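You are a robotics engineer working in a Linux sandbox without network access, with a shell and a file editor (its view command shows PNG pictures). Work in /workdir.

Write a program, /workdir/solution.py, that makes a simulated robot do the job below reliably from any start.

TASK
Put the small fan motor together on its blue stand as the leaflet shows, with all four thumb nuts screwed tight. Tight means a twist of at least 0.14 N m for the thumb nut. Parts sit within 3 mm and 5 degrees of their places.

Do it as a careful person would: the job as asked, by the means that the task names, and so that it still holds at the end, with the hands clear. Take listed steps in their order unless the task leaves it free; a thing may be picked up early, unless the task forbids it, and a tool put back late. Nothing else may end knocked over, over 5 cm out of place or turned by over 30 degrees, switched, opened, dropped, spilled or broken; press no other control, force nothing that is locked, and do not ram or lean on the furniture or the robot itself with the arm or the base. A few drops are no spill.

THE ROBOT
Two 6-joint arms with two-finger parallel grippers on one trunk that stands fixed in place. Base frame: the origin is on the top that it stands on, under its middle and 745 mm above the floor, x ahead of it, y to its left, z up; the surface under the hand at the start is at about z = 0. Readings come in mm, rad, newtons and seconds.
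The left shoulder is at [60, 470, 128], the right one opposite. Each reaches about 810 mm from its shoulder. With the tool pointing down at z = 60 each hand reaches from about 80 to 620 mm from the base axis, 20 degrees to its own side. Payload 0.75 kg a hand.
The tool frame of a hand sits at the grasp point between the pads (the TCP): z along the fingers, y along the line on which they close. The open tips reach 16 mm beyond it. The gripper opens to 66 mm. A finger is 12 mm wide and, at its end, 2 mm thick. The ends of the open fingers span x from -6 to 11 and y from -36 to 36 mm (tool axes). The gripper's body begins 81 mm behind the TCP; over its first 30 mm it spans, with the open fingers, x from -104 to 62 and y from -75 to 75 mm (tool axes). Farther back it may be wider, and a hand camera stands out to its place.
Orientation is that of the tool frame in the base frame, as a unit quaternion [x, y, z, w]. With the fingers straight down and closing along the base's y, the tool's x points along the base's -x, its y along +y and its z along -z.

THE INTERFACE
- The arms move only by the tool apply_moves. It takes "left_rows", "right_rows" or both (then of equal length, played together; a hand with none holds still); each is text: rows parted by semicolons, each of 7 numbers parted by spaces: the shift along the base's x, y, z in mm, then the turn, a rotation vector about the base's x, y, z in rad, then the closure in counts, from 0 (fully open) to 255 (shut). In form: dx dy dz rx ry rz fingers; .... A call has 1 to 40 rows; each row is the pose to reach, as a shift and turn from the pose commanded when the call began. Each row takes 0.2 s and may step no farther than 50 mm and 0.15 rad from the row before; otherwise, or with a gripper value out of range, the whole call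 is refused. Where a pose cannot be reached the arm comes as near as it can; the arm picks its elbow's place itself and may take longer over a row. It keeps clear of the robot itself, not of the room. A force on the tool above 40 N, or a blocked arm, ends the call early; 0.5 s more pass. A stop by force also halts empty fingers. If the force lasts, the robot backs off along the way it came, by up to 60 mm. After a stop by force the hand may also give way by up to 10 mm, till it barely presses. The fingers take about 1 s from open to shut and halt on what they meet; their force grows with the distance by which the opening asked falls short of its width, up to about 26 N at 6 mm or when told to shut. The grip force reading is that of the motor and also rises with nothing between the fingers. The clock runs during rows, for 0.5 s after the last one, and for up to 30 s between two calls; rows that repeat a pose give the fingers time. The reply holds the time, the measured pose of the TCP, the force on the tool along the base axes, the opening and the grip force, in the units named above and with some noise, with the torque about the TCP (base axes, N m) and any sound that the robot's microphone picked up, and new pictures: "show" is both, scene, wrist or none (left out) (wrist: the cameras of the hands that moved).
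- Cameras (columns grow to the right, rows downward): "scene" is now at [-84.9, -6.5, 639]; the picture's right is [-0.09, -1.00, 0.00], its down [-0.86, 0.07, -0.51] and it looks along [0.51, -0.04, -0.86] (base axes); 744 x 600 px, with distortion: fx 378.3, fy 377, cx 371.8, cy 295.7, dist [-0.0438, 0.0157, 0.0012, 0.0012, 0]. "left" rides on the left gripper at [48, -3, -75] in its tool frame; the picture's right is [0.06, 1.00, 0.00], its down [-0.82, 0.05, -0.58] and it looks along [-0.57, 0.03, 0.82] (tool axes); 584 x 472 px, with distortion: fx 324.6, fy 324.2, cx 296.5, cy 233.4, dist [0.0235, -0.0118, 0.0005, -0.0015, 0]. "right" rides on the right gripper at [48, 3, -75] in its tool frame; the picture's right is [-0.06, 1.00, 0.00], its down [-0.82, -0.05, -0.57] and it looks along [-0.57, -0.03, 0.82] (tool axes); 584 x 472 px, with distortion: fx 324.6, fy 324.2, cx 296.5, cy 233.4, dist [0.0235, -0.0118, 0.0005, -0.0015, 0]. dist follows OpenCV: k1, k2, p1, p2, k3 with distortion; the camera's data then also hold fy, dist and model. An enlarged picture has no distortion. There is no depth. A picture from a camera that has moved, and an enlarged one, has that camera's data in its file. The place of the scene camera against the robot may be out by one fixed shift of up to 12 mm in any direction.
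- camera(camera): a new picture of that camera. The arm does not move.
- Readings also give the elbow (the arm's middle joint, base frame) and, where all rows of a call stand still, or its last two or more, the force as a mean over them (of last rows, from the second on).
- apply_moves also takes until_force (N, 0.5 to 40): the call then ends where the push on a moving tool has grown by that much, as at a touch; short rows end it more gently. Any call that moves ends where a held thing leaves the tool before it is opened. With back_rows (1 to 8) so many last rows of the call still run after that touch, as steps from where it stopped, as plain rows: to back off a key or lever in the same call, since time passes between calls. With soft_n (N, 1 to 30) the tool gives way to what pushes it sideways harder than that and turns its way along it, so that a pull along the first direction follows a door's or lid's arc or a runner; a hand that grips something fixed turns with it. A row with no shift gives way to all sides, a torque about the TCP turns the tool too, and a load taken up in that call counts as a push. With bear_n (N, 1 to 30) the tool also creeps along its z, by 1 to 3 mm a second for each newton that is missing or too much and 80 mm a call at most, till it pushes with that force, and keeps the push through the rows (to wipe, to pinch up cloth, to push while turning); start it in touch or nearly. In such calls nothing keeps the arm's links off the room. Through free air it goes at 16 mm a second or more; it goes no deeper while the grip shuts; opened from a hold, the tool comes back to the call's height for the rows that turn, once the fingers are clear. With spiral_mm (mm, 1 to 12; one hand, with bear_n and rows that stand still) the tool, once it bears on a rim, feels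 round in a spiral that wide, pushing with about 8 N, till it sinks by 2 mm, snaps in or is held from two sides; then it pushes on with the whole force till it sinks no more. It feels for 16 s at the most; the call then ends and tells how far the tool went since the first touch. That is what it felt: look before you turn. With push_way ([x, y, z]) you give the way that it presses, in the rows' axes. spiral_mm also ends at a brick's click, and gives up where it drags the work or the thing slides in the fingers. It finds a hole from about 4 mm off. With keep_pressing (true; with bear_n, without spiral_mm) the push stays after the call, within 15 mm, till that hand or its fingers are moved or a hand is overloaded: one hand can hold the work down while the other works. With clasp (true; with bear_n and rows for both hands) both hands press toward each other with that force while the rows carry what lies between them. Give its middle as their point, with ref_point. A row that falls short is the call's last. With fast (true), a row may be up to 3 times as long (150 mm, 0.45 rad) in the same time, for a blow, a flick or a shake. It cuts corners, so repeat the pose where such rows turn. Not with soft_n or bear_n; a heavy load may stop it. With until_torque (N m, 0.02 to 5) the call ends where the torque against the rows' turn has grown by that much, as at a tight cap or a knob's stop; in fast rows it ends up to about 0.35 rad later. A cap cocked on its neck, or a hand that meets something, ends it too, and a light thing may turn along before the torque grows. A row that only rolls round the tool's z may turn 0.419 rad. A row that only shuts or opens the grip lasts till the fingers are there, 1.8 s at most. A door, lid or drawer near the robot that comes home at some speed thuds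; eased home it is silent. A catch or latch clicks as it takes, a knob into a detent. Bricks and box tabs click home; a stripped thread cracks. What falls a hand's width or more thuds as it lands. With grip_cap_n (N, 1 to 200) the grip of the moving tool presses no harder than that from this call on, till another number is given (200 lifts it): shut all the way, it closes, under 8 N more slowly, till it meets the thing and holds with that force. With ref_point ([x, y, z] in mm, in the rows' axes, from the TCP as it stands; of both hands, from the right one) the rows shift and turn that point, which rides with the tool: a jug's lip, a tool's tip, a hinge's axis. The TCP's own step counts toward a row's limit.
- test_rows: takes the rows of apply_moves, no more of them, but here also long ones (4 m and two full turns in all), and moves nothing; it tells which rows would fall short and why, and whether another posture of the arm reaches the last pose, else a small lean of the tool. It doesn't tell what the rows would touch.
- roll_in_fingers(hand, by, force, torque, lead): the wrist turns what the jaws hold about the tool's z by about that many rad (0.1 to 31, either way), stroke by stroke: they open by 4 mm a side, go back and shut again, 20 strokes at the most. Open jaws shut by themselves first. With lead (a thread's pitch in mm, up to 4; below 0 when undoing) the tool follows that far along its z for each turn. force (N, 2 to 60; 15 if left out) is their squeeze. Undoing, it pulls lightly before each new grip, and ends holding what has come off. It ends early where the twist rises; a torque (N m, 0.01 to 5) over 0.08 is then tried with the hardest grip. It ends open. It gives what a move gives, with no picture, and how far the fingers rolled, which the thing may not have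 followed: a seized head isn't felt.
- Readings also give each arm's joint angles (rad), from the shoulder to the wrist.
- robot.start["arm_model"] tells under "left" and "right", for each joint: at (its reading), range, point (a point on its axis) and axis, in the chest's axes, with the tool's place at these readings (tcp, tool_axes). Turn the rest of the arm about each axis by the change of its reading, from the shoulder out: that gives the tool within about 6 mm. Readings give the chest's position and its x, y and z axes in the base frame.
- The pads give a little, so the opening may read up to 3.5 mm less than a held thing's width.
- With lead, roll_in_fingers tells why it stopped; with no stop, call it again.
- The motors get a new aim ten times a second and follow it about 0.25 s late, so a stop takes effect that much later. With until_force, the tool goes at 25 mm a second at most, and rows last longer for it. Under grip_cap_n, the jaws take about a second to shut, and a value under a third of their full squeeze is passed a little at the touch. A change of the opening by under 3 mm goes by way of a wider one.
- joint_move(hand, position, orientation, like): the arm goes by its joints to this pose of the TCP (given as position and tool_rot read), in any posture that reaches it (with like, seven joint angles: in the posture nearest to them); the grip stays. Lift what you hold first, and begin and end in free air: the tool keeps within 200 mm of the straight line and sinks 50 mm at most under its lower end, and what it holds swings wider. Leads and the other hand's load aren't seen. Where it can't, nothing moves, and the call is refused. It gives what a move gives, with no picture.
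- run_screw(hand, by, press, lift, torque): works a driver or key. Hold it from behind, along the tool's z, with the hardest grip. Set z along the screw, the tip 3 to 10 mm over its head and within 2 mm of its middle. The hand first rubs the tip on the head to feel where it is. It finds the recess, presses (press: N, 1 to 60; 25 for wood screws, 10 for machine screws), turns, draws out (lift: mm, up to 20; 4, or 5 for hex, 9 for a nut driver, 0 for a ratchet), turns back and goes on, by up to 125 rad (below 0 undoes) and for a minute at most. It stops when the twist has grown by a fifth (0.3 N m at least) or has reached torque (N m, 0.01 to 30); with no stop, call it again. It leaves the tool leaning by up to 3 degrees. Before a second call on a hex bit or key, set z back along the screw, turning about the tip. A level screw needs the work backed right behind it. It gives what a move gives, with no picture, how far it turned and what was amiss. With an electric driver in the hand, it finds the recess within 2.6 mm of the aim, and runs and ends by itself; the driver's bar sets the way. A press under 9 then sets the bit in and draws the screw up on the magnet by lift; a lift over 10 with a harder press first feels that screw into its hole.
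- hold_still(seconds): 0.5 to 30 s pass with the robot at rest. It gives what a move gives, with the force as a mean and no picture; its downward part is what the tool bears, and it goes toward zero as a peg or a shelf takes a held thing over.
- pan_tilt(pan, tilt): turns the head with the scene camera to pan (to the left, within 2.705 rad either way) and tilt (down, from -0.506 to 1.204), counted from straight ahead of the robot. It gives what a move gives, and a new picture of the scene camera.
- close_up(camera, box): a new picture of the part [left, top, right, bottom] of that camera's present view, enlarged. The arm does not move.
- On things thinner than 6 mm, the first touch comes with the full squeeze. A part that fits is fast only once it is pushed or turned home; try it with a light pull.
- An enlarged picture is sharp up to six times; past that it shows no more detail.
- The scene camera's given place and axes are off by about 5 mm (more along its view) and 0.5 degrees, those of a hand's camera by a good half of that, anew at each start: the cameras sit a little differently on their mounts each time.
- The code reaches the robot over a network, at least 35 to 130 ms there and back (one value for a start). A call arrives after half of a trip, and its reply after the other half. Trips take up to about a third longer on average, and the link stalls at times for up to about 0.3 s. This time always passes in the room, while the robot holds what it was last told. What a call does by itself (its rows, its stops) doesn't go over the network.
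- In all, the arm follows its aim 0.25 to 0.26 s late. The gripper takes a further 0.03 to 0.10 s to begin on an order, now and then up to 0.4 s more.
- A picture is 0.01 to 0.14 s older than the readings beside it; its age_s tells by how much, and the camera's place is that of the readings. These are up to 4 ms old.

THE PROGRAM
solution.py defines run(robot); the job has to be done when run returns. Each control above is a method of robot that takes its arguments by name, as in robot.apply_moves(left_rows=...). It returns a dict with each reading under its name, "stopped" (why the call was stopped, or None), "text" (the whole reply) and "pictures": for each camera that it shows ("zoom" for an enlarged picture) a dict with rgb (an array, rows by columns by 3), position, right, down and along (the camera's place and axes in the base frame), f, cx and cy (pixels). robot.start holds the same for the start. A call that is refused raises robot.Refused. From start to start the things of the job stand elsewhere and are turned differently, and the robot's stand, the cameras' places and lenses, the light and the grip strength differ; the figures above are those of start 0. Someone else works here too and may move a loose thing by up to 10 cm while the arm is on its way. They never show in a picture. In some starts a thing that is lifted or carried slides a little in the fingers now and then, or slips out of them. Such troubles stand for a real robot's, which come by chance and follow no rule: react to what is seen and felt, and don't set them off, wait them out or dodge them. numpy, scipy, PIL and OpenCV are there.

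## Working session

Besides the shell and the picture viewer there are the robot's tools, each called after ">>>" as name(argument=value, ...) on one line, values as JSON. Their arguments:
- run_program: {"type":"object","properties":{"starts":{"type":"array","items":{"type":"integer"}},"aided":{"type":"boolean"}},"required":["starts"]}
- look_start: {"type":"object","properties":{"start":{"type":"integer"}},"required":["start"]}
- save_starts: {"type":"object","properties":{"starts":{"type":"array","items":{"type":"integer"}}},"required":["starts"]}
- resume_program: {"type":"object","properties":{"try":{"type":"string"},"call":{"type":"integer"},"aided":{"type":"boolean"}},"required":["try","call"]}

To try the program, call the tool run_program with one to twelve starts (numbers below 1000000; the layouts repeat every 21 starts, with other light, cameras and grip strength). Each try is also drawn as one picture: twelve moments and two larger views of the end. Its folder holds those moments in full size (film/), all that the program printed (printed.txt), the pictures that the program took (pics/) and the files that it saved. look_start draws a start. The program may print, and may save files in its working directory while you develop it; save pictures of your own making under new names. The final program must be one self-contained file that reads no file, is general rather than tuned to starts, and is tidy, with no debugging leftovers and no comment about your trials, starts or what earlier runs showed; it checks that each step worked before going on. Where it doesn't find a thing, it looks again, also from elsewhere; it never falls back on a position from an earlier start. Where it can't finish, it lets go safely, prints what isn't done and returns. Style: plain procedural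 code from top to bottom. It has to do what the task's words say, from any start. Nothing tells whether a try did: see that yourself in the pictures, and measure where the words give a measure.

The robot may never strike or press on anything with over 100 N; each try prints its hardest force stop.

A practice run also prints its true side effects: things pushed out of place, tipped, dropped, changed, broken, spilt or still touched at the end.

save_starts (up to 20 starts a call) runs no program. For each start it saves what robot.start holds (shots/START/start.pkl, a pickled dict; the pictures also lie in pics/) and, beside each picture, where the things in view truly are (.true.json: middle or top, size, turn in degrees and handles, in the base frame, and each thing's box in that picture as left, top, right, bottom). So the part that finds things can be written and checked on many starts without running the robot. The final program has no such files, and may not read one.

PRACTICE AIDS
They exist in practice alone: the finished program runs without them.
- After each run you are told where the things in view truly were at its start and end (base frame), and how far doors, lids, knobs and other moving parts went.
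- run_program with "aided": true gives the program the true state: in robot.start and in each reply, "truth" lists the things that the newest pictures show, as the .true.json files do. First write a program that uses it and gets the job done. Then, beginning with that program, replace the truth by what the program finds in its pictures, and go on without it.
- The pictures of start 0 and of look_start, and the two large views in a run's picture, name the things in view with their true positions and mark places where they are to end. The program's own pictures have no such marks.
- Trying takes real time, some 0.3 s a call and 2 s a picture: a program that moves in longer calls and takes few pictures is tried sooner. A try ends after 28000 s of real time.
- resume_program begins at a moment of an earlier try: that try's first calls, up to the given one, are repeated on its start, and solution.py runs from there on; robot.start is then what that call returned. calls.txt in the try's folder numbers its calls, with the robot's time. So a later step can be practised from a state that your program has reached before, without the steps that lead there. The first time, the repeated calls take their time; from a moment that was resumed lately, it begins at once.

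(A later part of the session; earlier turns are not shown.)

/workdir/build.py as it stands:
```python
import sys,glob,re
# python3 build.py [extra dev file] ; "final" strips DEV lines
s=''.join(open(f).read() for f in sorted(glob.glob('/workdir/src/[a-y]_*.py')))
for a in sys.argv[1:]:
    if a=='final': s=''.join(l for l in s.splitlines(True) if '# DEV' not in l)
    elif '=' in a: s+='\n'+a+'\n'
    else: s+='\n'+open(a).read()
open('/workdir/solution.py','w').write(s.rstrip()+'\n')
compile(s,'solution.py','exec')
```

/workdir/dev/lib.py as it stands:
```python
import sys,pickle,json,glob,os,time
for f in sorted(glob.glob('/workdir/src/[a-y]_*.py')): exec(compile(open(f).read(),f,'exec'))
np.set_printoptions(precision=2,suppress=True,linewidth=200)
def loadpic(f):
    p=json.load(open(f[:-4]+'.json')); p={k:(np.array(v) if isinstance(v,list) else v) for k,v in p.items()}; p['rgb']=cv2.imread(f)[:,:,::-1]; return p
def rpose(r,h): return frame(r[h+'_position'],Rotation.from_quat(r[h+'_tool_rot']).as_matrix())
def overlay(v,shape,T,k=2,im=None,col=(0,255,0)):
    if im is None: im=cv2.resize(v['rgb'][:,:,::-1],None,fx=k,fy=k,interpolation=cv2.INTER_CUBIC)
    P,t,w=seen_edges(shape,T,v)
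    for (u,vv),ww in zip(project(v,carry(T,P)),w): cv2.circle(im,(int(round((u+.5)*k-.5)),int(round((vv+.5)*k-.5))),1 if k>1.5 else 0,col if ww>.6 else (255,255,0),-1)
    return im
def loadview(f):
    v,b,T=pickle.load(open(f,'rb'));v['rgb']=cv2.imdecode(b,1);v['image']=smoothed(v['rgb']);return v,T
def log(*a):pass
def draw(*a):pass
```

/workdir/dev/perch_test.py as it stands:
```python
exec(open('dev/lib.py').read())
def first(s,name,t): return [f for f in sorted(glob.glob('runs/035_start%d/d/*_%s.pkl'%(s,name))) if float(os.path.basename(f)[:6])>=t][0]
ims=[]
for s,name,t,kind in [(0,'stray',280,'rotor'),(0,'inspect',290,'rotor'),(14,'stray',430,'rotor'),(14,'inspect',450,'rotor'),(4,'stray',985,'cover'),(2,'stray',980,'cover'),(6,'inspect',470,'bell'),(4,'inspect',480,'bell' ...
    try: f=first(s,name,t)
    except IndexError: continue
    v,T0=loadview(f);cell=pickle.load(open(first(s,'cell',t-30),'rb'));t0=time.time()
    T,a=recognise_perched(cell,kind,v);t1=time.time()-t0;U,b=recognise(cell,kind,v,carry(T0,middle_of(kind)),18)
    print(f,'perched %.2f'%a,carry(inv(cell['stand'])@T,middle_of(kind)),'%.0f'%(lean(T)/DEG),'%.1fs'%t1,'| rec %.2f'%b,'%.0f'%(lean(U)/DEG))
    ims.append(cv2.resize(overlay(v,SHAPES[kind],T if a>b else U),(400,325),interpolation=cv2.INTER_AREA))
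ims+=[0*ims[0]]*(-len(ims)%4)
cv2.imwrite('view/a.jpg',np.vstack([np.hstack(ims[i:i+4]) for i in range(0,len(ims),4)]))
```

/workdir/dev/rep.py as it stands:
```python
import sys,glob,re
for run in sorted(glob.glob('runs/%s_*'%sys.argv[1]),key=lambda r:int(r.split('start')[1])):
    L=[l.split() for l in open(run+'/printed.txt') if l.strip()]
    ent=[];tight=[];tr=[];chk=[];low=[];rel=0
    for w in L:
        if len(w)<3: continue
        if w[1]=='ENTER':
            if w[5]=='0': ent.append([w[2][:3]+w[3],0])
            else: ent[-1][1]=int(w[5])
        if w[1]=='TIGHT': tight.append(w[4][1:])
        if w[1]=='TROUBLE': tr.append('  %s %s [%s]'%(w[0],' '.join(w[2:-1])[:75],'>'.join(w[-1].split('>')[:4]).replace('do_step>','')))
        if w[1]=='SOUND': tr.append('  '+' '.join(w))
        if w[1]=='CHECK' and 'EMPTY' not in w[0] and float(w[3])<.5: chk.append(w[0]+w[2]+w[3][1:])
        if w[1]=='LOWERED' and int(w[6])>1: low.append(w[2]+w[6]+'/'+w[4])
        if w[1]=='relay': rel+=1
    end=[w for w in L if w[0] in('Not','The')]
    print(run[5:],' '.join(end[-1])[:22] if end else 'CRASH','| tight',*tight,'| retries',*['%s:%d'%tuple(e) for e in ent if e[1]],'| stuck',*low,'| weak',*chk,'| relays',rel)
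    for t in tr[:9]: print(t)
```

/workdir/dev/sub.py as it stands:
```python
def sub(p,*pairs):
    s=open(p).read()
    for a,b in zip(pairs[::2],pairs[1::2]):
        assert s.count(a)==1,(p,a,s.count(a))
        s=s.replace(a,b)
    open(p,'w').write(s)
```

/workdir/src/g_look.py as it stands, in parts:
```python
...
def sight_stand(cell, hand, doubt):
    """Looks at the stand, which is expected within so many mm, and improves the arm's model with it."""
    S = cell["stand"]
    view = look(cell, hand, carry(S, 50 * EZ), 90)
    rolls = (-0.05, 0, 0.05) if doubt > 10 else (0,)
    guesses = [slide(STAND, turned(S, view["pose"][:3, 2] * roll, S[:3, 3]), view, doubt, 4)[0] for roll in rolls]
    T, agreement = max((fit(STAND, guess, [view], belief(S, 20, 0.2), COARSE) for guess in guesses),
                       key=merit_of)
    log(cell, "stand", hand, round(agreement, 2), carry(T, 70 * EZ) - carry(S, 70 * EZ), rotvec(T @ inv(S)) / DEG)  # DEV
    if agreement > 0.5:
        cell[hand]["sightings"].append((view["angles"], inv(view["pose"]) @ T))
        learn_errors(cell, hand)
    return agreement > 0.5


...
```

```bash
cd /workdir && python3 - <<'EOF'
exec(open('dev/sub.py').read())
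sub('src/g_look.py','''for guess in guesses),
                       key=merit_of)''','''for guess in guesses), key=merit_of)''')
EOF
python3 dev/lint.py; python3 dev/perch_test.py | head -4; head -20 dev/sur_test.py; head -20 dev/plan_test.py
```

```text
unused globals ['run']
2026 lines; over 120: 0 over 130: 0
no docstring: ['frame', 'ask', 'rows_for', 'look', 'blot_motor', 'new_cell', 'run']
runs/035_start0/d/0302.1_stray.pkl perched 0.74 [ -3.72   6.36 110.08] 13 1.1s | rec 0.35 98
runs/035_start0/d/0297.1_inspect.pkl perched 0.73 [  0.63   7.06 104.74] 13 1.2s | rec 0.26 95
runs/035_start14/d/0437.8_stray.pkl perched 0.75 [ -0.35   4.63 108.87] 12 1.1s | rec 0.35 97
runs/035_start14/d/0458.5_inspect.pkl perched 0.75 [  3.57   5.18 104.29] 13 1.3s | rec 0.30 96
exec(open('/workdir/dev/lib.py').read());exec(open('/workdir/dev/z.py').read())
ims=[]
_r=recognise;N=[]
def recognise(cell,kind,*a):
    r=_r(cell,kind,*a);N.append('%s%.0f'%(kind[:2],100*r[1]));return r
for d in sorted(glob.glob('/workdir/runs/02[01]*')):
    M,T=pickle.load(open(d+'/mosaic.pkl','rb'));tr={};truth_world(tr,T,True);t0=time.time();N.clear()
    M['height doubt']=1.5;cell={'fitted':[],'scene':{},'loose':[],'begun':None};follow_stand=lambda c:None
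    def scene_mosaic(cell): return M
    survey(cell);W=tr['stand']@inv(cell['stand'])
    print(d[-7:],'%.1fs'%(time.time()-t0),'board',(W@cell['board']-tr['board'])[:3,3],'leaflet',carry(W,cell['leaflet'].mean(0))-tr['leaflet'].mean(0) if len(tr['leaflet']) else None,len(cell['loose']),len(cell['heaps']),' '.join(N))
    for th in tr['loose']:
        c=[(norm(carry(W,centre(x))-centre(th)),x) for x in cell['loose'] if x['kind']==th['kind']]
        if not c: print('  MISSING',th['kind']);continue
        e,x=min(c,key=lambda c:c[0])
        if e>2.5 or abs(lean(x['pose'])-lean(th['pose']))>.1: print('  ',th['kind'],'%.1f'%e,'%.2f'%x['agreement'],lean(x['pose'])//DEG,lean(th['pose'])//DEG)
    ch=cell['chart'];im=(ch['rgb'][:,:,::-1]*(.55+.45*ch['free'][...,None])).astype(np.uint8).copy()
    for P,col in((cell['heaps'],(255,0,255)),(cell['leaflet'],(255,0,0))):
        for u in project(ch,P): cv2.circle(im,tuple(int(v) for v in u),1,col,-1)
    ims.append(cv2.resize(im,(780,333),interpolation=cv2.INTER_AREA))
exec(open('/workdir/dev/lib.py').read());sys.path.insert(0,'/workdir/dev');from lay import *
exec(open('/workdir/dev/z.py').read())
OUT=[]
def log(cell,*a): OUT.append(' '.join(str(x) for x in a))
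def read_angles(cell,hand): return cell[hand]['q']
def opening(cell,hand): return cell[hand]['width']
ROWS=[0]
def keeps_clear(*a): return True
def follow(cell,hand,path,width=None):
    cell[hand]['q']=path[-1];ROWS[0]+=len(path)
    P=np.array(path)
    if P[:,4].min()<.2 or P[:,1].min()<-1.7 or P[:,2].max()>3: OUT.append('!!LIMIT %s %s'%(P.min(0),P.max(0)))
    if width: cell[hand]['width']=width
for s in map(int,sys.argv[1:]):
    t0=time.time();T=things(s);cell={'fitted':[],'failed grips':[]};ROWS[0]=0
    truth_world(cell,T,True)
    for h in SIDE: cell[h]={'errors':np.zeros(15),'seat':frame([48,0,-75]),'parked':True,'aim unsure':False,'holds':None,'bias':np.zeros(6),'width':66,'q':backward(h,parking_pose(h))}
    todo=list(STEPS)[:int(os.environ.get('N',13))];line=[]
    try:
      while todo:
```

```bash
cd /workdir && timeout 500 python3 dev/plan_test.py 1 16 19 2>&1 | cut -c1-400 | tail -8; python3 build.py dev/z.py MAXT=9
```

```text
1 14.3s rows 1219 bush:r(35,w32,26)>45 | ring:r(41,w44,38)>45 | stat:l(10,w66,6)>-90 | roto:l(20,w40,0)>-60 | spac:l(20,w32,6)>-45 | bell:l(20,w66,6)>-90 | bush:l(50,w22,76)>30 | ring:l(20,w44,4)>-45 | cove:r(28,w46,9)>60 | nut:l(0,w38,5)>90 | nut:r(0,w38,35) RELAY 2.0 | nut:l(0,w38,5)>90 | nut:r(0,w38,35) RELAY 2.0 | nut:l(0,w38,5)>105 | nut:r(0,w38,37) RELAY 2.0 | nut:l(0,w38,7)>105 []
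16 16.1s rows 1369 bush:r(35,w32,25)>45 | ring:l(41,w44,40)>45 | stat:l(10,w66,3)>-90 | roto:l(20,w40,0)>-60 | spac:l(20,w32,7)>-45 | bell:l(10,w66,3)>-90 | bush:l(90,w32,85) RELAY 0.0 | bush:l(50,w32,36)>45 | ring:l(20,w44,4)>-45 | cove:r(20,w46,7)>60 | nut:l(0,w38,15)>90 | nut:r(0,w38,35) RELAY 2.0 | nut:l(0,w38,5)>90 | nut:r(0,w38,36) RELAY 2.0 | nut:l(0,w38,5)>90 | nut:l(-40,w38,46) RELAY 0.0 
19 12.6s rows 1254 bush:r(35,w32,27)>45 | ring:l(41,w44,39)>-135 | stat:l(20,w66,10)>-90 | roto:r(28,w40,4)>60 | spac:l(20,w32,10)>-45 | bell:l(10,w66,3)>-90 | bush:l(20,w32,5)>-60 | ring:l(20,w44,4)>-45 | cove:r(28,w46,8)>60 | nut:l(0,w38,5)>90 | nut:l(0,w38,4)>90 | nut:r(0,w38,35) RELAY 2.0 | nut:l(0,w38,5)>105 | nut:r(0,w38,37) RELAY 2.0 | nut:l(0,w38,7)>105 []
```

>>> run_program(starts=[200,201,202,203,204,205,206,207,208,209,210,211])

```text
start 200: the program ran to its end; ended at 1588 s after 1144 calls; force stops 0; side effects: none; picture: runs/036_start200/film.png
truly, at the start (base frame, mm): bronze bush middle [179.0, 163.0, 7.0], turned 151.0 degrees; felt oil ring middle [255.0, 190.0, 14.0], turned -166.0 degrees; bronze bush middle [233.0, 238.0, 16.0], turned 6.0 degrees; felt oil ring middle [246.0, -58.0, 14.0], turned 10.0 degrees; copper wound stator middle [419.0, 307.0, 26.0], turned -92.0 degrees; rotor middle [231.0, 49.0, 68.0], turned -4.0 degrees; shaft spacer middle [399.0, 199.0, 14.0], turned 28.0 degrees; end bell middle [242.0, 389.0, 9.0], turned -83.0 degrees; round vented cover middle [424.0, -308.0, 19.0], turned 93.0 degrees; thumb nut middle [310.0, -272.0, 20.0], turned -158.0 degrees; thumb nut middle [459.0, 91.0, 20.0], turned 153.0 degrees; thumb nut middle [285.0, -229.0, 20.0], turned -30.0 degrees; thumb nut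 middle [176.0, -33.0, 11.0], turned 75.0 degrees; motor stand middle [353.0, 20.0, 68.0], turned -90.0 degrees; motor parts board middle [363.0, 20.0, 13.0], turned -90.0 degrees; motor leaflet middle [631.0, -15.0, 133.0], turned -89.0 degrees
truly, at the end (base frame, mm): copper wound stator middle [353.0, 20.0, 77.0], turned 180.0 degrees; rotor middle [353.0, 20.0, 103.0], turned -22.0 degrees; shaft spacer middle [353.0, 20.0, 92.0], turned -1.0 degrees; end bell middle [353.0, 20.0, 96.0], turned 180.0 degrees; round vented cover middle [353.0, 20.0, 118.0], turned 180.0 degrees; thumb nut middle [377.0, -4.0, 130.0], turned -25.0 degrees; thumb nut middle [377.0, 44.0, 130.0], turned -130.0 degrees; thumb nut middle [329.0, -4.0, 130.0], turned 123.0 degrees; thumb nut middle [329.0, 44.0, 130.0], turned -144.0 degrees; yellow t-shirt middle [311.0, 558.0, 32.0], its own corners (two of the hem, then the upper outer ends) [[290.0, 615.0, 1.0], [337.0, 565.0, 1.0], [301.0, 452.0, 4.0], [275.0, 530.0, 1.0]], the middle of its top edge [278.0, 543.0, 59.0], 18% lying open; green shorts middle [600.0, 515.0, 31.0], its own corners (two of the hem, then the upper outer ends) [[638.0, 484.0, 1.0], [675.0, 581.0, 2.0], [484.0, 580.0, 2.0], [559.0, 461.0, 2.0]], the middle of its top edge [500.0, 428.0, 1.0], 22% lying open

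start 201: the program ran to its end; ended at 1882 s after 1324 calls; force stops 0; side effects: none; picture: runs/036_start201/film.png
truly, at the start (base frame, mm): bronze bush middle [249.0, 205.0, 16.0], turned -166.0 degrees; felt oil ring middle [181.0, -105.0, 5.0], turned -28.0 degrees; bronze bush middle [434.0, 88.0, 16.0], turned 180.0 degrees; felt oil ring middle [314.0, 237.0, 14.0], turned -32.0 degrees; copper wound stator middle [216.0, 142.0, 23.0], turned 94.0 degrees; rotor middle [239.0, 50.0, 68.0], turned -154.0 degrees; shaft spacer middle [472.0, 136.0, 14.0], turned 7.0 degrees; end bell middle [436.0, 354.0, 14.0], turned 88.0 degrees; round vented cover middle [430.0, -280.0, 21.0], turned -178.0 degrees; thumb nut middle [419.0, 152.0, 20.0], turned -92.0 degrees; thumb nut middle [139.0, -28.0, 11.0], turned 33.0 degrees; thumb nut middle [114.0, -90.0, 11.0], turned -116.0 degrees; thumb nut middle [471.0, -22.0, 20.0], turned 177.0 degrees; motor stand middle [353.0, 20.0, 68.0], turned -90.0 degrees; motor parts board middle [363.0, 20.0, 13.0], turned -90.0 degrees; motor leaflet middle [631.0, -26.0, 133.0], turned -90.0 degrees
truly, at the end (base frame, mm): bronze bush middle [354.0, 20.0, 108.0], turned -107.0 degrees; felt oil ring middle [353.0, 20.0, 52.0], turned 101.0 degrees; copper wound stator middle [354.0, 20.0, 77.0], turned -1.0 degrees; rotor middle [353.0, 20.0, 103.0], turned -172.0 degrees; shaft spacer middle [354.0, 20.0, 92.0], turned -7.0 degrees; end bell middle [354.0, 20.0, 96.0], turned -1.0 degrees; round vented cover middle [354.0, 20.0, 118.0], turned 179.0 degrees; thumb nut middle [378.0, 44.0, 130.0], turned 13.0 degrees; thumb nut middle [330.0, 44.0, 130.0], turned -176.0 degrees; thumb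 nut middle [330.0, -4.0, 130.0], turned -18.0 degrees; thumb nut middle [378.0, -4.0, 130.0], turned -96.0 degrees; yellow t-shirt middle [311.0, 558.0, 32.0], its own corners (two of the hem, then the upper outer ends) [[290.0, 615.0, 1.0], [337.0, 565.0, 1.0], [301.0, 452.0, 4.0], [275.0, 530.0, 1.0]], the middle of its top edge [278.0, 543.0, 59.0], 18% lying open

start 202: the program ran to its end; ended at 1806 s after 1288 calls; force stops 0; side effects: none; picture: runs/036_start202/film.png
truly, at the start (base frame, mm): bronze bush middle [276.0, -30.0, 16.0], turned 114.0 degrees; felt oil ring middle [452.0, -20.0, 14.0], turned 21.0 degrees; bronze bush middle [259.0, 160.0, 16.0], turned -57.0 degrees; felt oil ring middle [469.0, 106.0, 14.0], turned -167.0 degrees; copper wound stator middle [408.0, 203.0, 26.0], turned -15.0 degrees; rotor middle [448.0, -178.0, 68.0], turned 171.0 degrees; shaft spacer middle [385.0, 316.0, 14.0], turned -9.0 degrees; end bell middle [143.0, 87.0, 9.0], turned 64.0 degrees; round vented cover middle [470.0, -274.0, 22.0], turned -16.0 degrees; thumb nut middle [312.0, -97.0, 20.0], turned -18.0 degrees; thumb nut middle [445.0, -65.0, 20.0], turned 109.0 degrees; thumb nut middle [235.0, -256.0, 20.0], turned 3.0 degrees; thumb nut middle [153.0, -46.0, 11.0], turned 73.0 degrees; motor stand middle [353.0, 20.0, 68.0], turned -90.0 degrees; motor parts board middle [363.0, 20.0, 13.0], turned -90.0 degrees; motor leaflet middle [627.0, 31.0, 133.0], turned -89.0 degrees
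truly, at the end (base frame, mm): bronze bush middle [353.0, 20.0, 108.0], turned 61.0 degrees; bronze bush middle [353.0, 20.0, 50.0], turned -89.0 degrees; felt oil ring middle [354.0, 20.0, 52.0], turned 150.0 degrees; copper wound stator middle [354.0, 20.0, 77.0], turned -89.0 degrees; rotor middle [353.0, 20.0, 103.0], turned -157.0 degrees; shaft spacer middle [353.0, 20.0, 92.0], turned -55.0 degrees; end bell middle [354.0, 20.0, 96.0], turned 91.0 degrees; round vented cover middle [354.0, 20.0, 118.0], turned 1.0 degrees; thumb nut middle [377.0, 45.0, 130.0], turned 95.0 degrees; thumb nut middle [378.0, -3.0, 130.0], turned -73.0 degrees; thumb nut middle [330.0, -4.0, 130.0], turned 143.0 degrees; thumb nut middle [329.0, 44.0, 130.0], turned 173.0 degrees; yellow t-shirt middle [311.0, 558.0, 32.0], its own corners (two of the hem, then the upper outer ends) [[290.0, 615.0, 1.0], [337.0, 565.0, 1.0], [301.0, 452.0, 4.0], [275.0, 530.0, 1.0]], the middle of its top edge [278.0, 543.0, 59.0], 18% lying open

start 203: the program ran to its end; ended at 667 s after 486 calls; force stops 0; side effects: none; picture: runs/036_start203/film.png
truly, at the start (base frame, mm): bronze bush middle [345.0, 243.0, 16.0], turned 174.0 degrees; felt oil ring middle [266.0, 307.0, 14.0], turned -147.0 degrees; bronze bush middle [456.0, 188.0, 16.0], turned -142.0 degrees; felt oil ring middle [357.0, -33.0, 14.0], turned -153.0 degrees; copper wound stator middle [149.0, 28.0, 17.0], turned 105.0 degrees; rotor middle [343.0, -140.0, 68.0], turned -173.0 degrees; shaft spacer middle [199.0, 160.0, 5.0], turned 20.0 degrees; end bell middle [473.0, 371.0, 14.0], turned 44.0 degrees; round vented cover middle [475.0, -252.0, 18.0], turned 44.0 degrees; thumb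 nut middle [260.0, 4.0, 20.0], turned -81.0 degrees; thumb nut middle [234.0, -38.0, 20.0], turned -118.0 degrees; thumb nut middle [246.0, 196.0, 20.0], turned -41.0 degrees; thumb nut middle [105.0, -55.0, 11.0], turned 54.0 degrees; motor stand middle [353.0, 70.0, 68.0], turned -90.0 degrees; motor parts board middle [363.0, 70.0, 13.0], turned -90.0 degrees; motor leaflet middle [617.0, 78.0, 133.0], turned -91.0 degrees
truly, at the end (base frame, mm): bronze bush middle [345.0, 243.0, 16.0], turned 174.0 degrees; felt oil ring middle [352.0, 71.0, 52.0], turned -179.0 degrees; bronze bush middle [353.0, 70.0, 50.0], turned -27.0 degrees; felt oil ring middle [357.0, -33.0, 14.0], turned -153.0 degrees; copper wound stator middle [149.0, 28.0, 17.0], turned 105.0 degrees; rotor middle [343.0, -140.0, 68.0], turned -173.0 degrees; shaft spacer middle [199.0, 160.0, 5.0], turned 20.0 degrees; end bell middle [473.0, 371.0, 14.0], turned 44.0 degrees; round vented cover middle [476.0, -252.0, 18.0], turned 45.0 degrees; thumb nut middle [260.0, 4.0, 20.0], turned -81.0 degrees; thumb nut middle [234.0, -38.0, 20.0], turned -118.0 degrees; thumb nut middle [246.0, 196.0, 20.0], turned -41.0 degrees; thumb nut middle [105.0, -55.0, 11.0], turned 54.0 degrees; yellow t-shirt middle [311.0, 608.0, 32.0], its own corners (two of the hem, then the upper outer ends) [[290.0, 665.0, 1.0], [337.0, 615.0, 1.0], [301.0, 502.0, 4.0], [275.0, 580.0, 1.0]], the middle of its top edge [278.0, 593.0, 59.0], 18% lying open

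start 204: the program ran to its end; ended at 1617 s after 1256 calls; force stops 0; side effects: none; picture: runs/036_start204/film.png
truly, at the start (base frame, mm): bronze bush middle [144.0, 236.0, 7.0], turned 153.0 degrees; felt oil ring middle [312.0, 169.0, 14.0], turned -16.0 degrees; bronze bush middle [193.0, 107.0, 16.0], turned 175.0 degrees; felt oil ring middle [413.0, 278.0, 14.0], turned 177.0 degrees; copper wound stator middle [225.0, 200.0, 26.0], turned -101.0 degrees; rotor middle [141.0, -150.0, 59.0], turned -3.0 degrees; shaft spacer middle [203.0, 427.0, 5.0], turned -132.0 degrees; end bell middle [381.0, 371.0, 18.0], turned -25.0 degrees; round vented cover middle [303.0, -153.0, 22.0], turned -86.0 degrees; thumb nut middle [266.0, -237.0, 20.0], turned 159.0 degrees; thumb nut middle [212.0, 42.0, 20.0], turned -113.0 degrees; thumb nut middle [95.0, -30.0, 11.0], turned -11.0 degrees; thumb nut middle [280.0, -57.0, 20.0], turned -173.0 degrees; motor stand middle [303.0, 70.0, 68.0], turned -90.0 degrees; motor parts board middle [313.0, 70.0, 13.0], turned -90.0 degrees; yellow t-shirt middle [261.0, 608.0, 32.0], its own corners (two of the hem, then the upper outer ends) [[240.0, 665.0, 1.0], [287.0, 615.0, 1.0], [251.0, 502.0, 4.0], [225.0, 580.0, 1.0]], the middle of its top edge [228.0, 593.0, 59.0], 18% lying open
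truly, at the end (base frame, mm): felt oil ring middle [303.0, 69.0, 52.0], turned 130.0 degrees; copper wound stator middle [304.0, 70.0, 77.0], turned 180.0 degrees; rotor middle [304.0, 70.0, 103.0], turned -22.0 degrees; end bell middle [304.0, 70.0, 96.0], turned -90.0 degrees; round vented cover middle [303.0, 70.0, 118.0], turned -90.0 degrees; thumb nut middle [327.0, 46.0, 130.0], turned -31.0 degrees; thumb nut middle [279.0, 46.0, 130.0], turned -36.0 degrees; thumb nut middle [327.0, 94.0, 130.0], turned 55.0 degrees; thumb nut middle [279.0, 94.0, 130.0], turned -48.0 degrees; yellow t-shirt middle [261.0, 608.0, 32.0], its own corners (two of the hem, then the upper outer ends) [[240.0, 665.0, 1.0], [287.0, 615.0, 1.0], [251.0, 502.0, 4.0], [225.0, 580.0, 1.0]], the middle of its top edge [228.0, 593.0, 59.0], 18% lying open; green shorts middle [550.0, 565.0, 31.0], its own corners (two of the hem, then the upper outer ends) [[588.0, 534.0, 1.0], [625.0, 631.0, 2.0], [434.0, 630.0, 2.0], [509.0, 511.0, 2.0]], the middle of its top edge [450.0, 478.0, 1.0], 22% lying open; motor stand middle [303.0, 70.0, 68.0], turned -90.0 degrees

start 205: the program ran to its end; ended at 2262 s after 1789 calls; force stops 0; side effects: none; picture: runs/036_start205/film.png
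truly, at the start (base frame, mm): bronze bush middle [263.0, 396.0, 7.0], turned -180.0 degrees; felt oil ring middle [329.0, 186.0, 14.0], turned -161.0 degrees; bronze bush middle [145.0, 111.0, 7.0], turned -67.0 degrees; felt oil ring middle [305.0, 351.0, 14.0], turned 52.0 degrees; copper wound stator middle [536.0, 352.0, 17.0], turned 39.0 degrees; rotor middle [403.0, 60.0, 68.0], turned -28.0 degrees; shaft spacer middle [326.0, 302.0, 14.0], turned -147.0 degrees; end bell middle [195.0, 303.0, 18.0], turned 65.0 degrees; round vented cover middle [319.0, -266.0, 18.0], turned 16.0 degrees; thumb nut middle [122.0, 147.0, 9.0], turned -39.0 degrees; thumb nut middle [425.0, -57.0, 20.0], turned 130.0 degrees; thumb nut middle [214.0, 74.0, 20.0], turned 19.0 degrees; thumb nut middle [224.0, -151.0, 20.0], turned 1.0 degrees; yellow t-shirt middle [261.0, 608.0, 32.0], its own corners (two of the hem, then the upper outer ends) [[240.0, 665.0, 1.0], [287.0, 615.0, 1.0], [251.0, 502.0, 4.0], [225.0, 580.0, 1.0]], the middle of its top edge [228.0, 593.0, 59.0], 18% lying open; green shorts middle [551.0, 564.0, 31.0], its own corners (two of the hem, then the upper outer ends) [[588.0, 533.0, 1.0], [625.0, 630.0, 2.0], [434.0, 630.0, 2.0], [509.0, 511.0, 2.0]], the middle of its top edge [450.0, 478.0, 1.0], 22% lying open
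truly, at the end (base frame, mm): felt oil ring middle [303.0, 71.0, 52.0], turned 48.0 degrees; felt oil ring middle [303.0, 71.0, 109.0], turned 66.0 degrees; copper wound stator middle [303.0, 71.0, 77.0], turned 90.0 degrees; rotor middle [303.0, 71.0, 103.0], turned -30.0 degrees; shaft spacer middle [303.0, 71.0, 92.0], turned -131.0 degrees; end bell middle [303.0, 71.0, 96.0], turned -1.0 degrees; round vented cover middle [303.0, 71.0, 118.0], turned 90.0 degrees; thumb nut middle [327.0, 47.0, 130.0], turned 147.0 degrees; thumb nut middle [327.0, 95.0, 130.0], turned -22.0 degrees; thumb nut middle [279.0, 95.0, 130.0], turned 107.0 degrees; thumb nut middle [279.0, 47.0, 130.0], turned 149.0 degrees; yellow t-shirt middle [261.0, 608.0, 32.0], its own corners (two of the hem, then the upper outer ends) [[240.0, 665.0, 1.0], [287.0, 615.0, 1.0], [251.0, 502.0, 4.0], [225.0, 580.0, 1.0]], the middle of its top edge [228.0, 593.0, 59.0], 18% lying open; green shorts middle [551.0, 564.0, 31.0], its own corners (two of the hem, then the upper outer ends) [[588.0, 533.0, 1.0], [625.0, 630.0, 2.0], [434.0, 630.0, 2.0], [509.0, 511.0, 2.0]], the middle of its top edge [450.0, 478.0, 1.0], 22% lying open

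start 206: the program ran to its end; ended at 1644 s after 1241 calls; force stops 0; side effects: none; picture: runs/036_start206/film.png
truly, at the start (base frame, mm): bronze bush middle [310.0, 210.0, 16.0], turned -63.0 degrees; felt oil ring middle [357.0, 339.0, 14.0], turned 106.0 degrees; bronze bush middle [106.0, 52.0, 7.0], turned -25.0 degrees; felt oil ring middle [360.0, 187.0, 14.0], turned -149.0 degrees; copper wound stator middle [242.0, 183.0, 26.0], turned 30.0 degrees; rotor middle [450.0, -140.0, 68.0], turned 164.0 degrees; shaft spacer middle [253.0, 409.0, 5.0], turned -124.0 degrees; end bell middle [360.0, 443.0, 9.0], turned -175.0 degrees; round vented cover middle [337.0, -242.0, 20.0], turned -76.0 degrees; thumb nut middle [378.0, -65.0, 20.0], turned 13.0 degrees; thumb nut middle [428.0, -217.0, 20.0], turned 124.0 degrees; thumb nut middle [263.0, 51.0, 20.0], turned -118.0 degrees; thumb nut middle [267.0, 3.0, 20.0], turned -133.0 degrees; motor stand middle [353.0, 70.0, 68.0], turned -90.0 degrees; motor parts board middle [363.0, 70.0, 13.0], turned -90.0 degrees; yellow t-shirt middle [311.0, 608.0, 32.0], its own corners (two of the hem, then the upper outer ends) [[290.0, 665.0, 1.0], [337.0, 615.0, 1.0], [301.0, 502.0, 4.0], [275.0, 580.0, 1.0]], the middle of its top edge [278.0, 593.0, 59.0], 18% lying open
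truly, at the end (base frame, mm): bronze bush middle [353.0, 70.0, 108.0], turned -47.0 degrees; felt oil ring middle [353.0, 70.0, 109.0], turned 122.0 degrees; felt oil ring middle [353.0, 70.0, 52.0], turned 60.0 degrees; copper wound stator middle [353.0, 70.0, 77.0], turned 0.0 degrees; rotor middle [353.0, 70.0, 103.0], turned -180.0 degrees; shaft spacer middle [353.0, 71.0, 92.0], turned -168.0 degrees; end bell middle [353.0, 70.0, 96.0], turned 90.0 degrees; round vented cover middle [353.0, 70.0, 118.0], turned 0.0 degrees; thumb nut middle [377.0, 46.0, 130.0], turned 107.0 degrees; thumb nut middle [377.0, 94.0, 130.0], turned -49.0 degrees; thumb nut middle [329.0, 46.0, 130.0], turned -36.0 degrees; thumb nut middle [329.0, 94.0, 130.0], turned 111.0 degrees; yellow t-shirt middle [311.0, 608.0, 32.0], its own corners (two of the hem, then the upper outer ends) [[290.0, 665.0, 1.0], [337.0, 615.0, 1.0], [301.0, 502.0, 4.0], [275.0, 580.0, 1.0]], the middle of its top edge [278.0, 593.0, 59.0], 18% lying open

start 207: the program ran to its end; ended at 1782 s after 1281 calls; force stops 0; side effects: none; picture: runs/036_start207/film.png
truly, at the start (base frame, mm): bronze bush middle [188.0, -234.0, 7.0], turned 47.0 degrees; felt oil ring middle [422.0, 337.0, 10.0], turned 107.0 degrees; bronze bush middle [389.0, 287.0, 16.0], turned 85.0 degrees; felt oil ring middle [591.0, 251.0, 5.0], turned -5.0 degrees; copper wound stator middle [201.0, 33.0, 18.0], turned -44.0 degrees; rotor middle [506.0, -271.0, 59.0], turned 54.0 degrees; shaft spacer middle [238.0, 292.0, 14.0], turned -117.0 degrees; end bell middle [267.0, 227.0, 18.0], turned -40.0 degrees; round vented cover middle [332.0, -162.0, 22.0], turned -130.0 degrees; thumb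 nut middle [400.0, -328.0, 11.0], turned 142.0 degrees; thumb nut middle [426.0, -76.0, 20.0], turned 95.0 degrees; thumb nut middle [394.0, 154.0, 20.0], turned 48.0 degrees; thumb nut middle [437.0, -148.0, 20.0], turned 178.0 degrees; motor stand middle [353.0, 20.0, 68.0], turned -90.0 degrees; motor parts board middle [363.0, 20.0, 13.0], turned -90.0 degrees; motor leaflet middle [622.0, 3.0, 133.0], turned -92.0 degrees
truly, at the end (base frame, mm): felt oil ring middle [353.0, 20.0, 52.0], turned -109.0 degrees; bronze bush middle [353.0, 20.0, 108.0], turned 30.0 degrees; felt oil ring middle [353.0, 20.0, 109.0], turned -14.0 degrees; copper wound stator middle [353.0, 20.0, 77.0], turned -90.0 degrees; rotor middle [353.0, 20.0, 103.0], turned 96.0 degrees; end bell middle [353.0, 20.0, 96.0], turned -90.0 degrees; round vented cover middle [353.0, 20.0, 118.0], turned -90.0 degrees; thumb nut middle [329.0, -4.0, 130.0], turned -47.0 degrees; thumb nut middle [377.0, 44.0, 130.0], turned -125.0 degrees; thumb nut middle [329.0, 44.0, 130.0], turned -162.0 degrees; thumb nut middle [377.0, -4.0, 130.0], turned -94.0 degrees; yellow t-shirt middle [311.0, 558.0, 32.0], its own corners (two of the hem, then the upper outer ends) [[290.0, 615.0, 1.0], [337.0, 565.0, 1.0], [301.0, 452.0, 4.0], [275.0, 530.0, 1.0]], the middle of its top edge [278.0, 543.0, 59.0], 18% lying open

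start 208: the program ran to its end; ended at 1655 s after 1243 calls; force stops 0; side effects: none; picture: runs/036_start208/film.png
truly, at the start (base frame, mm): bronze bush middle [434.0, 236.0, 16.0], turned -167.0 degrees; felt oil ring middle [356.0, 245.0, 14.0], turned -114.0 degrees; bronze bush middle [368.0, -28.0, 16.0], turned 175.0 degrees; felt oil ring middle [237.0, 386.0, 10.0], turned 29.0 degrees; copper wound stator middle [546.0, 347.0, 17.0], turned 99.0 degrees; rotor middle [431.0, -129.0, 68.0], turned 75.0 degrees; shaft spacer middle [220.0, 189.0, 8.0], turned 125.0 degrees; end bell middle [260.0, 286.0, 18.0], turned -127.0 degrees; round vented cover middle [396.0, -257.0, 18.0], turned -108.0 degrees; thumb nut middle [544.0, -231.0, 11.0], turned -24.0 degrees; thumb nut middle [195.0, 30.0, 11.0], turned -136.0 degrees; thumb nut middle [269.0, -218.0, 20.0], turned -57.0 degrees; thumb nut middle [244.0, 96.0, 20.0], turned -27.0 degrees; motor stand middle [353.0, 70.0, 68.0], turned -90.0 degrees; motor parts board middle [363.0, 70.0, 13.0], turned -90.0 degrees; motor leaflet middle [611.0, 76.0, 133.0], turned -90.0 degrees
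truly, at the end (base frame, mm): bronze bush middle [353.0, 69.0, 108.0], turned 163.0 degrees; felt oil ring middle [353.0, 70.0, 109.0], turned -98.0 degrees; copper wound stator middle [353.0, 70.0, 77.0], turned 0.0 degrees; rotor middle [353.0, 70.0, 103.0], turned 88.0 degrees; end bell middle [353.0, 69.0, 96.0], turned 180.0 degrees; round vented cover middle [354.0, 70.0, 118.0], turned 0.0 degrees; thumb nut middle [377.0, 46.0, 130.0], turned 173.0 degrees; thumb nut middle [329.0, 94.0, 130.0], turned -9.0 degrees; thumb nut middle [377.0, 94.0, 130.0], turned 117.0 degrees; thumb nut middle [329.0, 46.0, 130.0], turned -173.0 degrees; yellow t-shirt middle [311.0, 608.0, 32.0], its own corners (two of the hem, then the upper outer ends) [[290.0, 665.0, 1.0], [337.0, 615.0, 1.0], [301.0, 502.0, 4.0], [275.0, 580.0, 1.0]], the middle of its top edge [278.0, 593.0, 59.0], 18% lying open

start 209: the program ran to its end; ended at 1828 s after 1258 calls; force stops 0; side effects: none; picture: runs/036_start209/film.png
truly, at the start (base frame, mm): bronze bush middle [457.0, 348.0, 16.0], turned 130.0 degrees; felt oil ring middle [313.0, -38.0, 14.0], turned -23.0 degrees; bronze bush middle [327.0, 264.0, 16.0], turned -126.0 degrees; felt oil ring middle [478.0, 107.0, 14.0], turned 55.0 degrees; copper wound stator middle [258.0, 448.0, 17.0], turned 100.0 degrees; rotor middle [443.0, -201.0, 68.0], turned -27.0 degrees; shaft spacer middle [189.0, 107.0, 5.0], turned -140.0 degrees; end bell middle [443.0, 207.0, 18.0], turned 117.0 degrees; round vented cover middle [156.0, -110.0, 13.0], turned -166.0 degrees; thumb nut middle [278.0, -208.0, 20.0], turned -124.0 degrees; thumb nut middle [367.0, -204.0, 20.0], turned -61.0 degrees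; thumb nut middle [259.0, 114.0, 20.0], turned -56.0 degrees; thumb nut middle [235.0, 23.0, 20.0], turned -90.0 degrees; motor stand middle [353.0, 70.0, 68.0], turned -90.0 degrees; motor parts board middle [363.0, 70.0, 13.0], turned -90.0 degrees; motor leaflet middle [613.0, 70.0, 133.0], turned -90.0 degrees
truly, at the end (base frame, mm): bronze bush middle [354.0, 70.0, 50.0], turned 128.0 degrees; bronze bush middle [354.0, 70.0, 108.0], turned -173.0 degrees; felt oil ring middle [354.0, 69.0, 109.0], turned 89.0 degrees; copper wound stator middle [354.0, 69.0, 77.0], turned 0.0 degrees; rotor middle [354.0, 70.0, 103.0], turned -2.0 degrees; end bell middle [354.0, 70.0, 96.0], turned 90.0 degrees; round vented cover middle [354.0, 69.0, 118.0], turned -90.0 degrees; thumb nut middle [378.0, 45.0, 130.0], turned 45.0 degrees; thumb nut middle [330.0, 45.0, 130.0], turned 106.0 degrees; thumb nut middle [330.0, 93.0, 130.0], turned 169.0 degrees; thumb nut middle [378.0, 93.0, 130.0], turned 101.0 degrees; yellow t-shirt middle [311.0, 608.0, 32.0], its own corners (two of the hem, then the upper outer ends) [[290.0, 665.0, 1.0], [337.0, 615.0, 1.0], [301.0, 502.0, 4.0], [275.0, 580.0, 1.0]], the middle of its top edge [278.0, 593.0, 59.0], 18% lying open

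start 210: the program ran to its end; ended at 1745 s after 1282 calls; force stops 0; side effects: none; picture: runs/036_start210/film.png
truly, at the start (base frame, mm): bronze bush middle [421.0, 113.0, 16.0], turned 125.0 degrees; felt oil ring middle [482.0, 20.0, 14.0], turned -1.0 degrees; bronze bush middle [459.0, 61.0, 16.0], turned 116.0 degrees; felt oil ring middle [261.0, 268.0, 14.0], turned -4.0 degrees; copper wound stator middle [278.0, 175.0, 26.0], turned 3.0 degrees; rotor middle [178.0, -207.0, 59.0], turned 99.0 degrees; shaft spacer middle [452.0, 359.0, 5.0], turned 79.0 degrees; end bell middle [101.0, 72.0, 9.0], turned 11.0 degrees; round vented cover middle [479.0, -285.0, 19.0], turned -72.0 degrees; thumb nut middle [275.0, 90.0, 20.0], turned 87.0 degrees; thumb nut middle [489.0, -110.0, 20.0], turned 100.0 degrees; thumb nut middle [292.0, -235.0, 20.0], turned -117.0 degrees; thumb nut middle [446.0, -29.0, 20.0], turned 162.0 degrees; motor stand middle [353.0, 20.0, 68.0], turned -90.0 degrees; motor parts board middle [363.0, 20.0, 13.0], turned -90.0 degrees; motor leaflet middle [621.0, 17.0, 133.0], turned -93.0 degrees
truly, at the end (base frame, mm): bronze bush middle [354.0, 18.0, 108.0], turned 162.0 degrees; copper wound stator middle [354.0, 18.0, 77.0], turned -1.0 degrees; rotor middle [355.0, 18.0, 103.0], turned 95.0 degrees; shaft spacer middle [355.0, 19.0, 92.0], turned 17.0 degrees; end bell middle [355.0, 18.0, 96.0], turned -1.0 degrees; round vented cover middle [355.0, 19.0, 118.0], turned -1.0 degrees; thumb nut middle [331.0, 43.0, 130.0], turned 165.0 degrees; thumb nut middle [379.0, 42.0, 130.0], turned -109.0 degrees; thumb nut middle [330.0, -5.0, 130.0], turned 19.0 degrees; thumb nut middle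 [378.0, -6.0, 130.0], turned -97.0 degrees; yellow t-shirt middle [311.0, 558.0, 32.0], its own corners (two of the hem, then the upper outer ends) [[290.0, 615.0, 1.0], [337.0, 565.0, 1.0], [301.0, 452.0, 4.0], [275.0, 530.0, 1.0]], the middle of its top edge [278.0, 543.0, 59.0], 18% lying open; green shorts middle [601.0, 514.0, 31.0], its own corners (two of the hem, then the upper outer ends) [[638.0, 483.0, 1.0], [675.0, 580.0, 2.0], [484.0, 580.0, 2.0], [559.0, 461.0, 2.0]], the middle of its top edge [500.0, 428.0, 1.0], 22% lying open

start 211: the program ran to its end; ended at 1729 s after 1320 calls; force stops 0; side effects: none; picture: runs/036_start211/film.png
truly, at the start (base frame, mm): bronze bush middle [514.0, 309.0, 7.0], turned 89.0 degrees; felt oil ring middle [349.0, 176.0, 14.0], turned -47.0 degrees; bronze bush middle [261.0, -80.0, 16.0], turned 45.0 degrees; felt oil ring middle [245.0, -16.0, 14.0], turned -10.0 degrees; copper wound stator middle [393.0, 401.0, 22.0], turned -170.0 degrees; rotor middle [193.0, 93.0, 59.0], turned -33.0 degrees; shaft spacer middle [257.0, 369.0, 14.0], turned 178.0 degrees; end bell middle [482.0, 401.0, 14.0], turned -101.0 degrees; round vented cover middle [242.0, -218.0, 22.0], turned 85.0 degrees; thumb nut middle [321.0, -200.0, 20.0], turned 5.0 degrees; thumb nut middle [423.0, -210.0, 20.0], turned -32.0 degrees; thumb nut middle [180.0, 163.0, 11.0], turned -145.0 degrees; thumb nut middle [379.0, -153.0, 20.0], turned -111.0 degrees; motor stand middle [353.0, 70.0, 68.0], turned -90.0 degrees; motor parts board middle [363.0, 70.0, 13.0], turned -90.0 degrees; motor leaflet middle [630.0, 193.0, 133.0], turned -90.0 degrees
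truly, at the end (base frame, mm): bronze bush middle [353.0, 70.0, 108.0], turned -120.0 degrees; felt oil ring middle [353.0, 70.0, 109.0], turned -31.0 degrees; copper wound stator middle [353.0, 70.0, 77.0], turned 90.0 degrees; rotor middle [353.0, 70.0, 103.0], turned -10.0 degrees; shaft spacer middle [353.0, 71.0, 92.0], turned 103.0 degrees; end bell middle [353.0, 70.0, 96.0], turned 90.0 degrees; round vented cover middle [353.0, 70.0, 118.0], turned 0.0 degrees; thumb nut middle [329.0, 46.0, 130.0], turned -177.0 degrees; thumb nut middle [377.0, 46.0, 130.0], turned 145.0 degrees; thumb nut middle [377.0, 94.0, 130.0], turned -5.0 degrees; thumb nut middle [329.0, 94.0, 130.0], turned 62.0 degrees; yellow t-shirt middle [311.0, 608.0, 32.0], its own corners (two of the hem, then the upper outer ends) [[290.0, 665.0, 1.0], [337.0, 615.0, 1.0], [301.0, 502.0, 4.0], [275.0, 580.0, 1.0]], the middle of its top edge [278.0, 593.0, 59.0], 18% lying open
```

```bash
cd /workdir; python3 dev/rep.py 036 | cut -c1-260; W=170 ./lg 036 203 190 330 "EMPTY|poise|steady" | head -50
```

```text
036_start200 The motor is together  | tight .203 .216 .210 .205 | retries | stuck | weak | relays 0
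  482.5 the bush has moved [work>pick>reach_round]
036_start201 The motor is together  | tight .220 .170 .201 .208 | retries | stuck | weak | relays 1
  220.4 the stator has moved [work>pick>reach_round]
036_start202 The motor is together  | tight .205 .210 .201 .208 | retries rin48:1 sta111:1 bus96:1 | stuck | weak | relays 2
036_start203 Not done: stator, roto | tight | retries | stuck | weak | relays 0
  218.7 no stator is to be found [work>do_step]
  273.7 no stator is to be found [work>do_step]
  328.9 no stator is to be found [work>do_step]
  384.2 no stator is to be found [work>do_step]
  440.3 no stator is to be found [work>do_step]
  495.9 no stator is to be found [work>do_step]
  552.0 no stator is to be found [work>do_step]
  608.1 no stator is to be found [work>do_step]
  664.0 no stator is to be found [work>do_step]
036_start204 The motor is together  | tight .206 .209 .232 .205 | retries bus38:2 | stuck | weak | relays 1
  919.5 the left arm finds no free way [work>pick>reach_round]
036_start205 The motor is together  | tight .167 .165 .167 .175 | retries bus38:1 | stuck | weak | relays 4
  538.9 the fingers don't get round the bush [work>pick>reach_round]
  609.8 the fingers don't get round the bush [work>pick>reach_round]
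  675.9 the fingers don't get round the bush [work>pick>reach_round]
  1901.8 the nut is not where it was seen [work>inspect]
036_start206 The motor is together  | tight .209 .216 .201 .202 | retries rot51:1 | stuck | weak | relays 2
  1369.3 the nut has moved [work>pick>reach_round]
036_start207 The motor is together  | tight .299 .214 .205 .206 | retries bus38:1 | stuck | weak | relays 1
  462.3 stopped in row 8 (left hand): the held thing left the tool; the commanded p [work>put_on>travel]
  1255.7 the nut is not properly in the fingers [work>set_down>see_held]
036_start208 The motor is together  | tight .204 .219 .206 .200 | retries | stuck | weak | relays 2
  218.8 stopped in row 10 (left hand): the held thing left the tool; the commanded  [work>put_on>travel]
036_start209 The motor is together  | tight .163 .238 .227 .208 | retries rot51:1 | stuck | weak | relays 2
  138.7 the ring has moved [work>pick>reach_round]
036_start210 The motor is together  | tight .166 .171 .192 .160 | retries cov110:1 nut118:1 | stuck | weak | relays 2
  189.3 the stator has moved [work>pick>reach_round]
036_start211 The motor is together  | tight .161 .393 .213 .207 | retries | stuck | weak | relays 3
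  200.9 the stator has moved [work>pick>reach_round]
  418.5 stopped in row 10 (left hand): the held thing left the tool; the commanded  [work>put_on>travel]
 192.2 SURVEY fitted 2 cpu 30 cov(471,-258,L9)83 bel(470,364,L11)88 hol(434,-75)60 nut(257,-1)75 nut(243,190)71 nut(230,-43)70 nut(100,-60)69 bus(342,237)75 spa(196,154)7
 192.2 travel left to [192.2 360.5 144.8] room 59 z 133
 194.9 SURVEY fitted 2 cpu 30 cov(471,-258,L9)83 bel(470,364,L11)88 hol(434,-75)60 nut(257,-1)75 nut(243,190)71 nut(230,-43)70 nut(100,-60)69 bus(342,237)75 spa(196,154)7
 194.9 travel left to [403.7 176.5 135.5] room 46 z 135
 198.3 SURVEY fitted 2 cpu 30 cov(471,-258,L9)83 bel(470,364,L11)88 hol(434,-75)60 nut(257,-1)75 nut(243,190)71 nut(230,-43)70 nut(100,-60)69 bus(342,237)75 spa(196,154)7
 198.3 travel left to [196.3 191.2 135.5] room 37 z 134
 201.0 SURVEY fitted 2 cpu 30 cov(471,-258,L9)83 bel(470,364,L11)88 hol(434,-75)60 nut(257,-1)75 nut(243,190)71 nut(230,-43)70 nut(100,-60)69 bus(342,237)75 spa(196,154)7
 201.0 travel left to [250. 430. 300.] room 59 z 135
 205.0 travel right to [403.4 -150.7 136.4] room 25 z 136
 208.9 SURVEY fitted 2 cpu 30 cov(471,-258,L9)83 bel(470,364,L11)88 hol(434,-75)60 nut(257,-1)75 nut(243,190)71 nut(230,-43)70 nut(100,-60)69 bus(342,237)75 spa(196,154)7
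 208.9 travel right to [197. -164.9 136.4] room 42 z 176
 212.9 SURVEY fitted 2 cpu 30 cov(471,-258,L9)83 bel(470,364,L11)88 hol(434,-75)60 nut(257,-1)75 nut(243,190)71 nut(230,-43)70 nut(100,-60)69 bus(342,237)75 spa(196,154)7
 212.9 travel right to [388.9 -331.7 136.4] room 59 z 134
 216.0 SURVEY fitted 2 cpu 31 cov(471,-258,L9)83 bel(470,364,L11)88 hol(434,-75)60 nut(257,-1)75 nut(243,190)71 nut(230,-43)70 nut(100,-60)69 bus(342,237)75 spa(196,154)7
 216.0 travel right to [193.3 -335.2 146.3] room 59 z 137
 218.7 SURVEY fitted 2 cpu 31 cov(471,-258,L9)83 bel(470,364,L11)88 hol(434,-75)60 nut(257,-1)75 nut(243,190)71 nut(230,-43)70 nut(100,-60)69 bus(342,237)75 spa(196,154)7
 218.7 TROUBLE no stator is to be found work>do_step
 218.7 travel right to [250. -430. 300.] room 59 z 146
 221.8 STAND 0.71 [-0.1 -0. -0. ] -0.2
 221.8 STRAY stator 0.00 [-349.2 -65.2 6.9] lean 0
 221.8 SURVEY fitted 2 cpu 35 cov(471,-258,L9)83 bel(470,364,L11)88 hol(434,-75)58 nut(257,-2)73 nut(243,190)72 nut(230,-44)70 nut(100,-60)69 bus(342,237)76 spa(196,154)7
 221.8 travel left to [395.5 152.7 144.5] room 27 z 144
 231.3 SURVEY fitted 2 cpu 36 cov(471,-258,L9)83 bel(470,364,L11)88 hol(434,-75)58 nut(257,-2)73 nut(243,190)72 nut(230,-44)70 nut(100,-60)69 bus(342,237)76 spa(196,154)7
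 231.3 travel left to [250. 430. 300.] room 26 z 143
 235.2 travel right to [401.3 -33.4 145.4] room 35 z 145
 239.8 SURVEY fitted 2 cpu 36 cov(471,-258,L9)83 bel(470,364,L11)88 hol(434,-75)58 nut(257,-2)73 nut(243,190)72 nut(230,-44)70 nut(100,-60)69 bus(342,237)76 spa(196,154)7
 239.8 travel right to [250. -430. 300.] room 33 z 144
 244.6 travel left to [389.9 356.5 135.5] room 59 z 135
 247.3 SURVEY fitted 2 cpu 36 cov(471,-258,L9)83 bel(470,364,L11)88 hol(434,-75)58 nut(257,-2)73 nut(243,190)72 nut(230,-44)70 nut(100,-60)69 bus(342,237)76 spa(196,154)7
 247.3 travel left to [192.2 360.5 144.8] room 59 z 133
 250.0 SURVEY fitted 2 cpu 36 cov(471,-258,L9)83 bel(470,364,L11)88 hol(434,-75)58 nut(257,-2)73 nut(243,190)72 nut(230,-44)70 nut(100,-60)69 bus(342,237)76 spa(196,154)7
 250.0 travel left to [403.7 176.5 135.5] room 46 z 135
 253.4 SURVEY fitted 2 cpu 36 cov(471,-258,L9)83 bel(470,364,L11)88 hol(434,-75)58 nut(257,-2)73 nut(243,190)72 nut(230,-44)70 nut(100,-60)69 bus(342,237)76 spa(196,154)7
 253.4 travel left to [196.3 191.2 135.5] room 37 z 134
 256.1 SURVEY fitted 2 cpu 36 cov(471,-258,L9)83 bel(470,364,L11)88 hol(434,-75)58 nut(257,-2)73 nut(243,190)72 nut(230,-44)70 nut(100,-60)69 bus(342,237)76 spa(196,154)7
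 256.1 travel left to [250. 430. 300.] room 59 z 134
 260.1 travel right to [403.4 -150.7 136.4] room 25 z 136
 264.0 SURVEY fitted 2 cpu 37 cov(471,-258,L9)83 bel(470,364,L11)88 hol(434,-75)58 nut(257,-2)73 nut(243,190)72 nut(230,-44)70 nut(100,-60)69 bus(342,237)76 spa(196,154)7
 264.0 travel right to [197. -164.9 136.4] room 42 z 176
 267.9 SURVEY fitted 2 cpu 37 cov(471,-258,L9)83 bel(470,364,L11)88 hol(434,-75)58 nut(257,-2)73 nut(243,190)72 nut(230,-44)70 nut(100,-60)69 bus(342,237)76 spa(196,154)7
 267.9 travel right to [388.9 -331.7 136.4] room 59 z 135
 271.0 SURVEY fitted 2 cpu 37 cov(471,-258,L9)83 bel(470,364,L11)88 hol(434,-75)58 nut(257,-2)73 nut(243,190)72 nut(230,-44)70 nut(100,-60)69 bus(342,237)76 spa(196,154)7
 271.0 travel right to [193.3 -335.2 146.3] room 59 z 136
 273.7 SURVEY fitted 2 cpu 37 cov(471,-258,L9)83 bel(470,364,L11)88 hol(434,-75)58 nut(257,-2)73 nut(243,190)72 nut(230,-44)70 nut(100,-60)69 bus(342,237)76 spa(196,154)7
 273.7 TROUBLE no stator is to be found work>do_step
 273.7 travel right to [250. -430. 300.] room 59 z 145
 276.8 STAND 0.70 [0. 0. -0.] -0.2
 276.8 STRAY stator 0.00 [-349.3 -65.2 6.9] lean 0
 276.8 SURVEY fitted 2 cpu 41 cov(471,-258,L9)83 bel(470,364,L11)88 hol(434,-75)57 nut(257,-2)74 nut(243,190)71 nut(100,-60)69 nut(230,-43)69 bus(342,237)73 spa(196,154)7
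 276.8 travel left to [395.6 152.7 144.5] room 27 z 144
```

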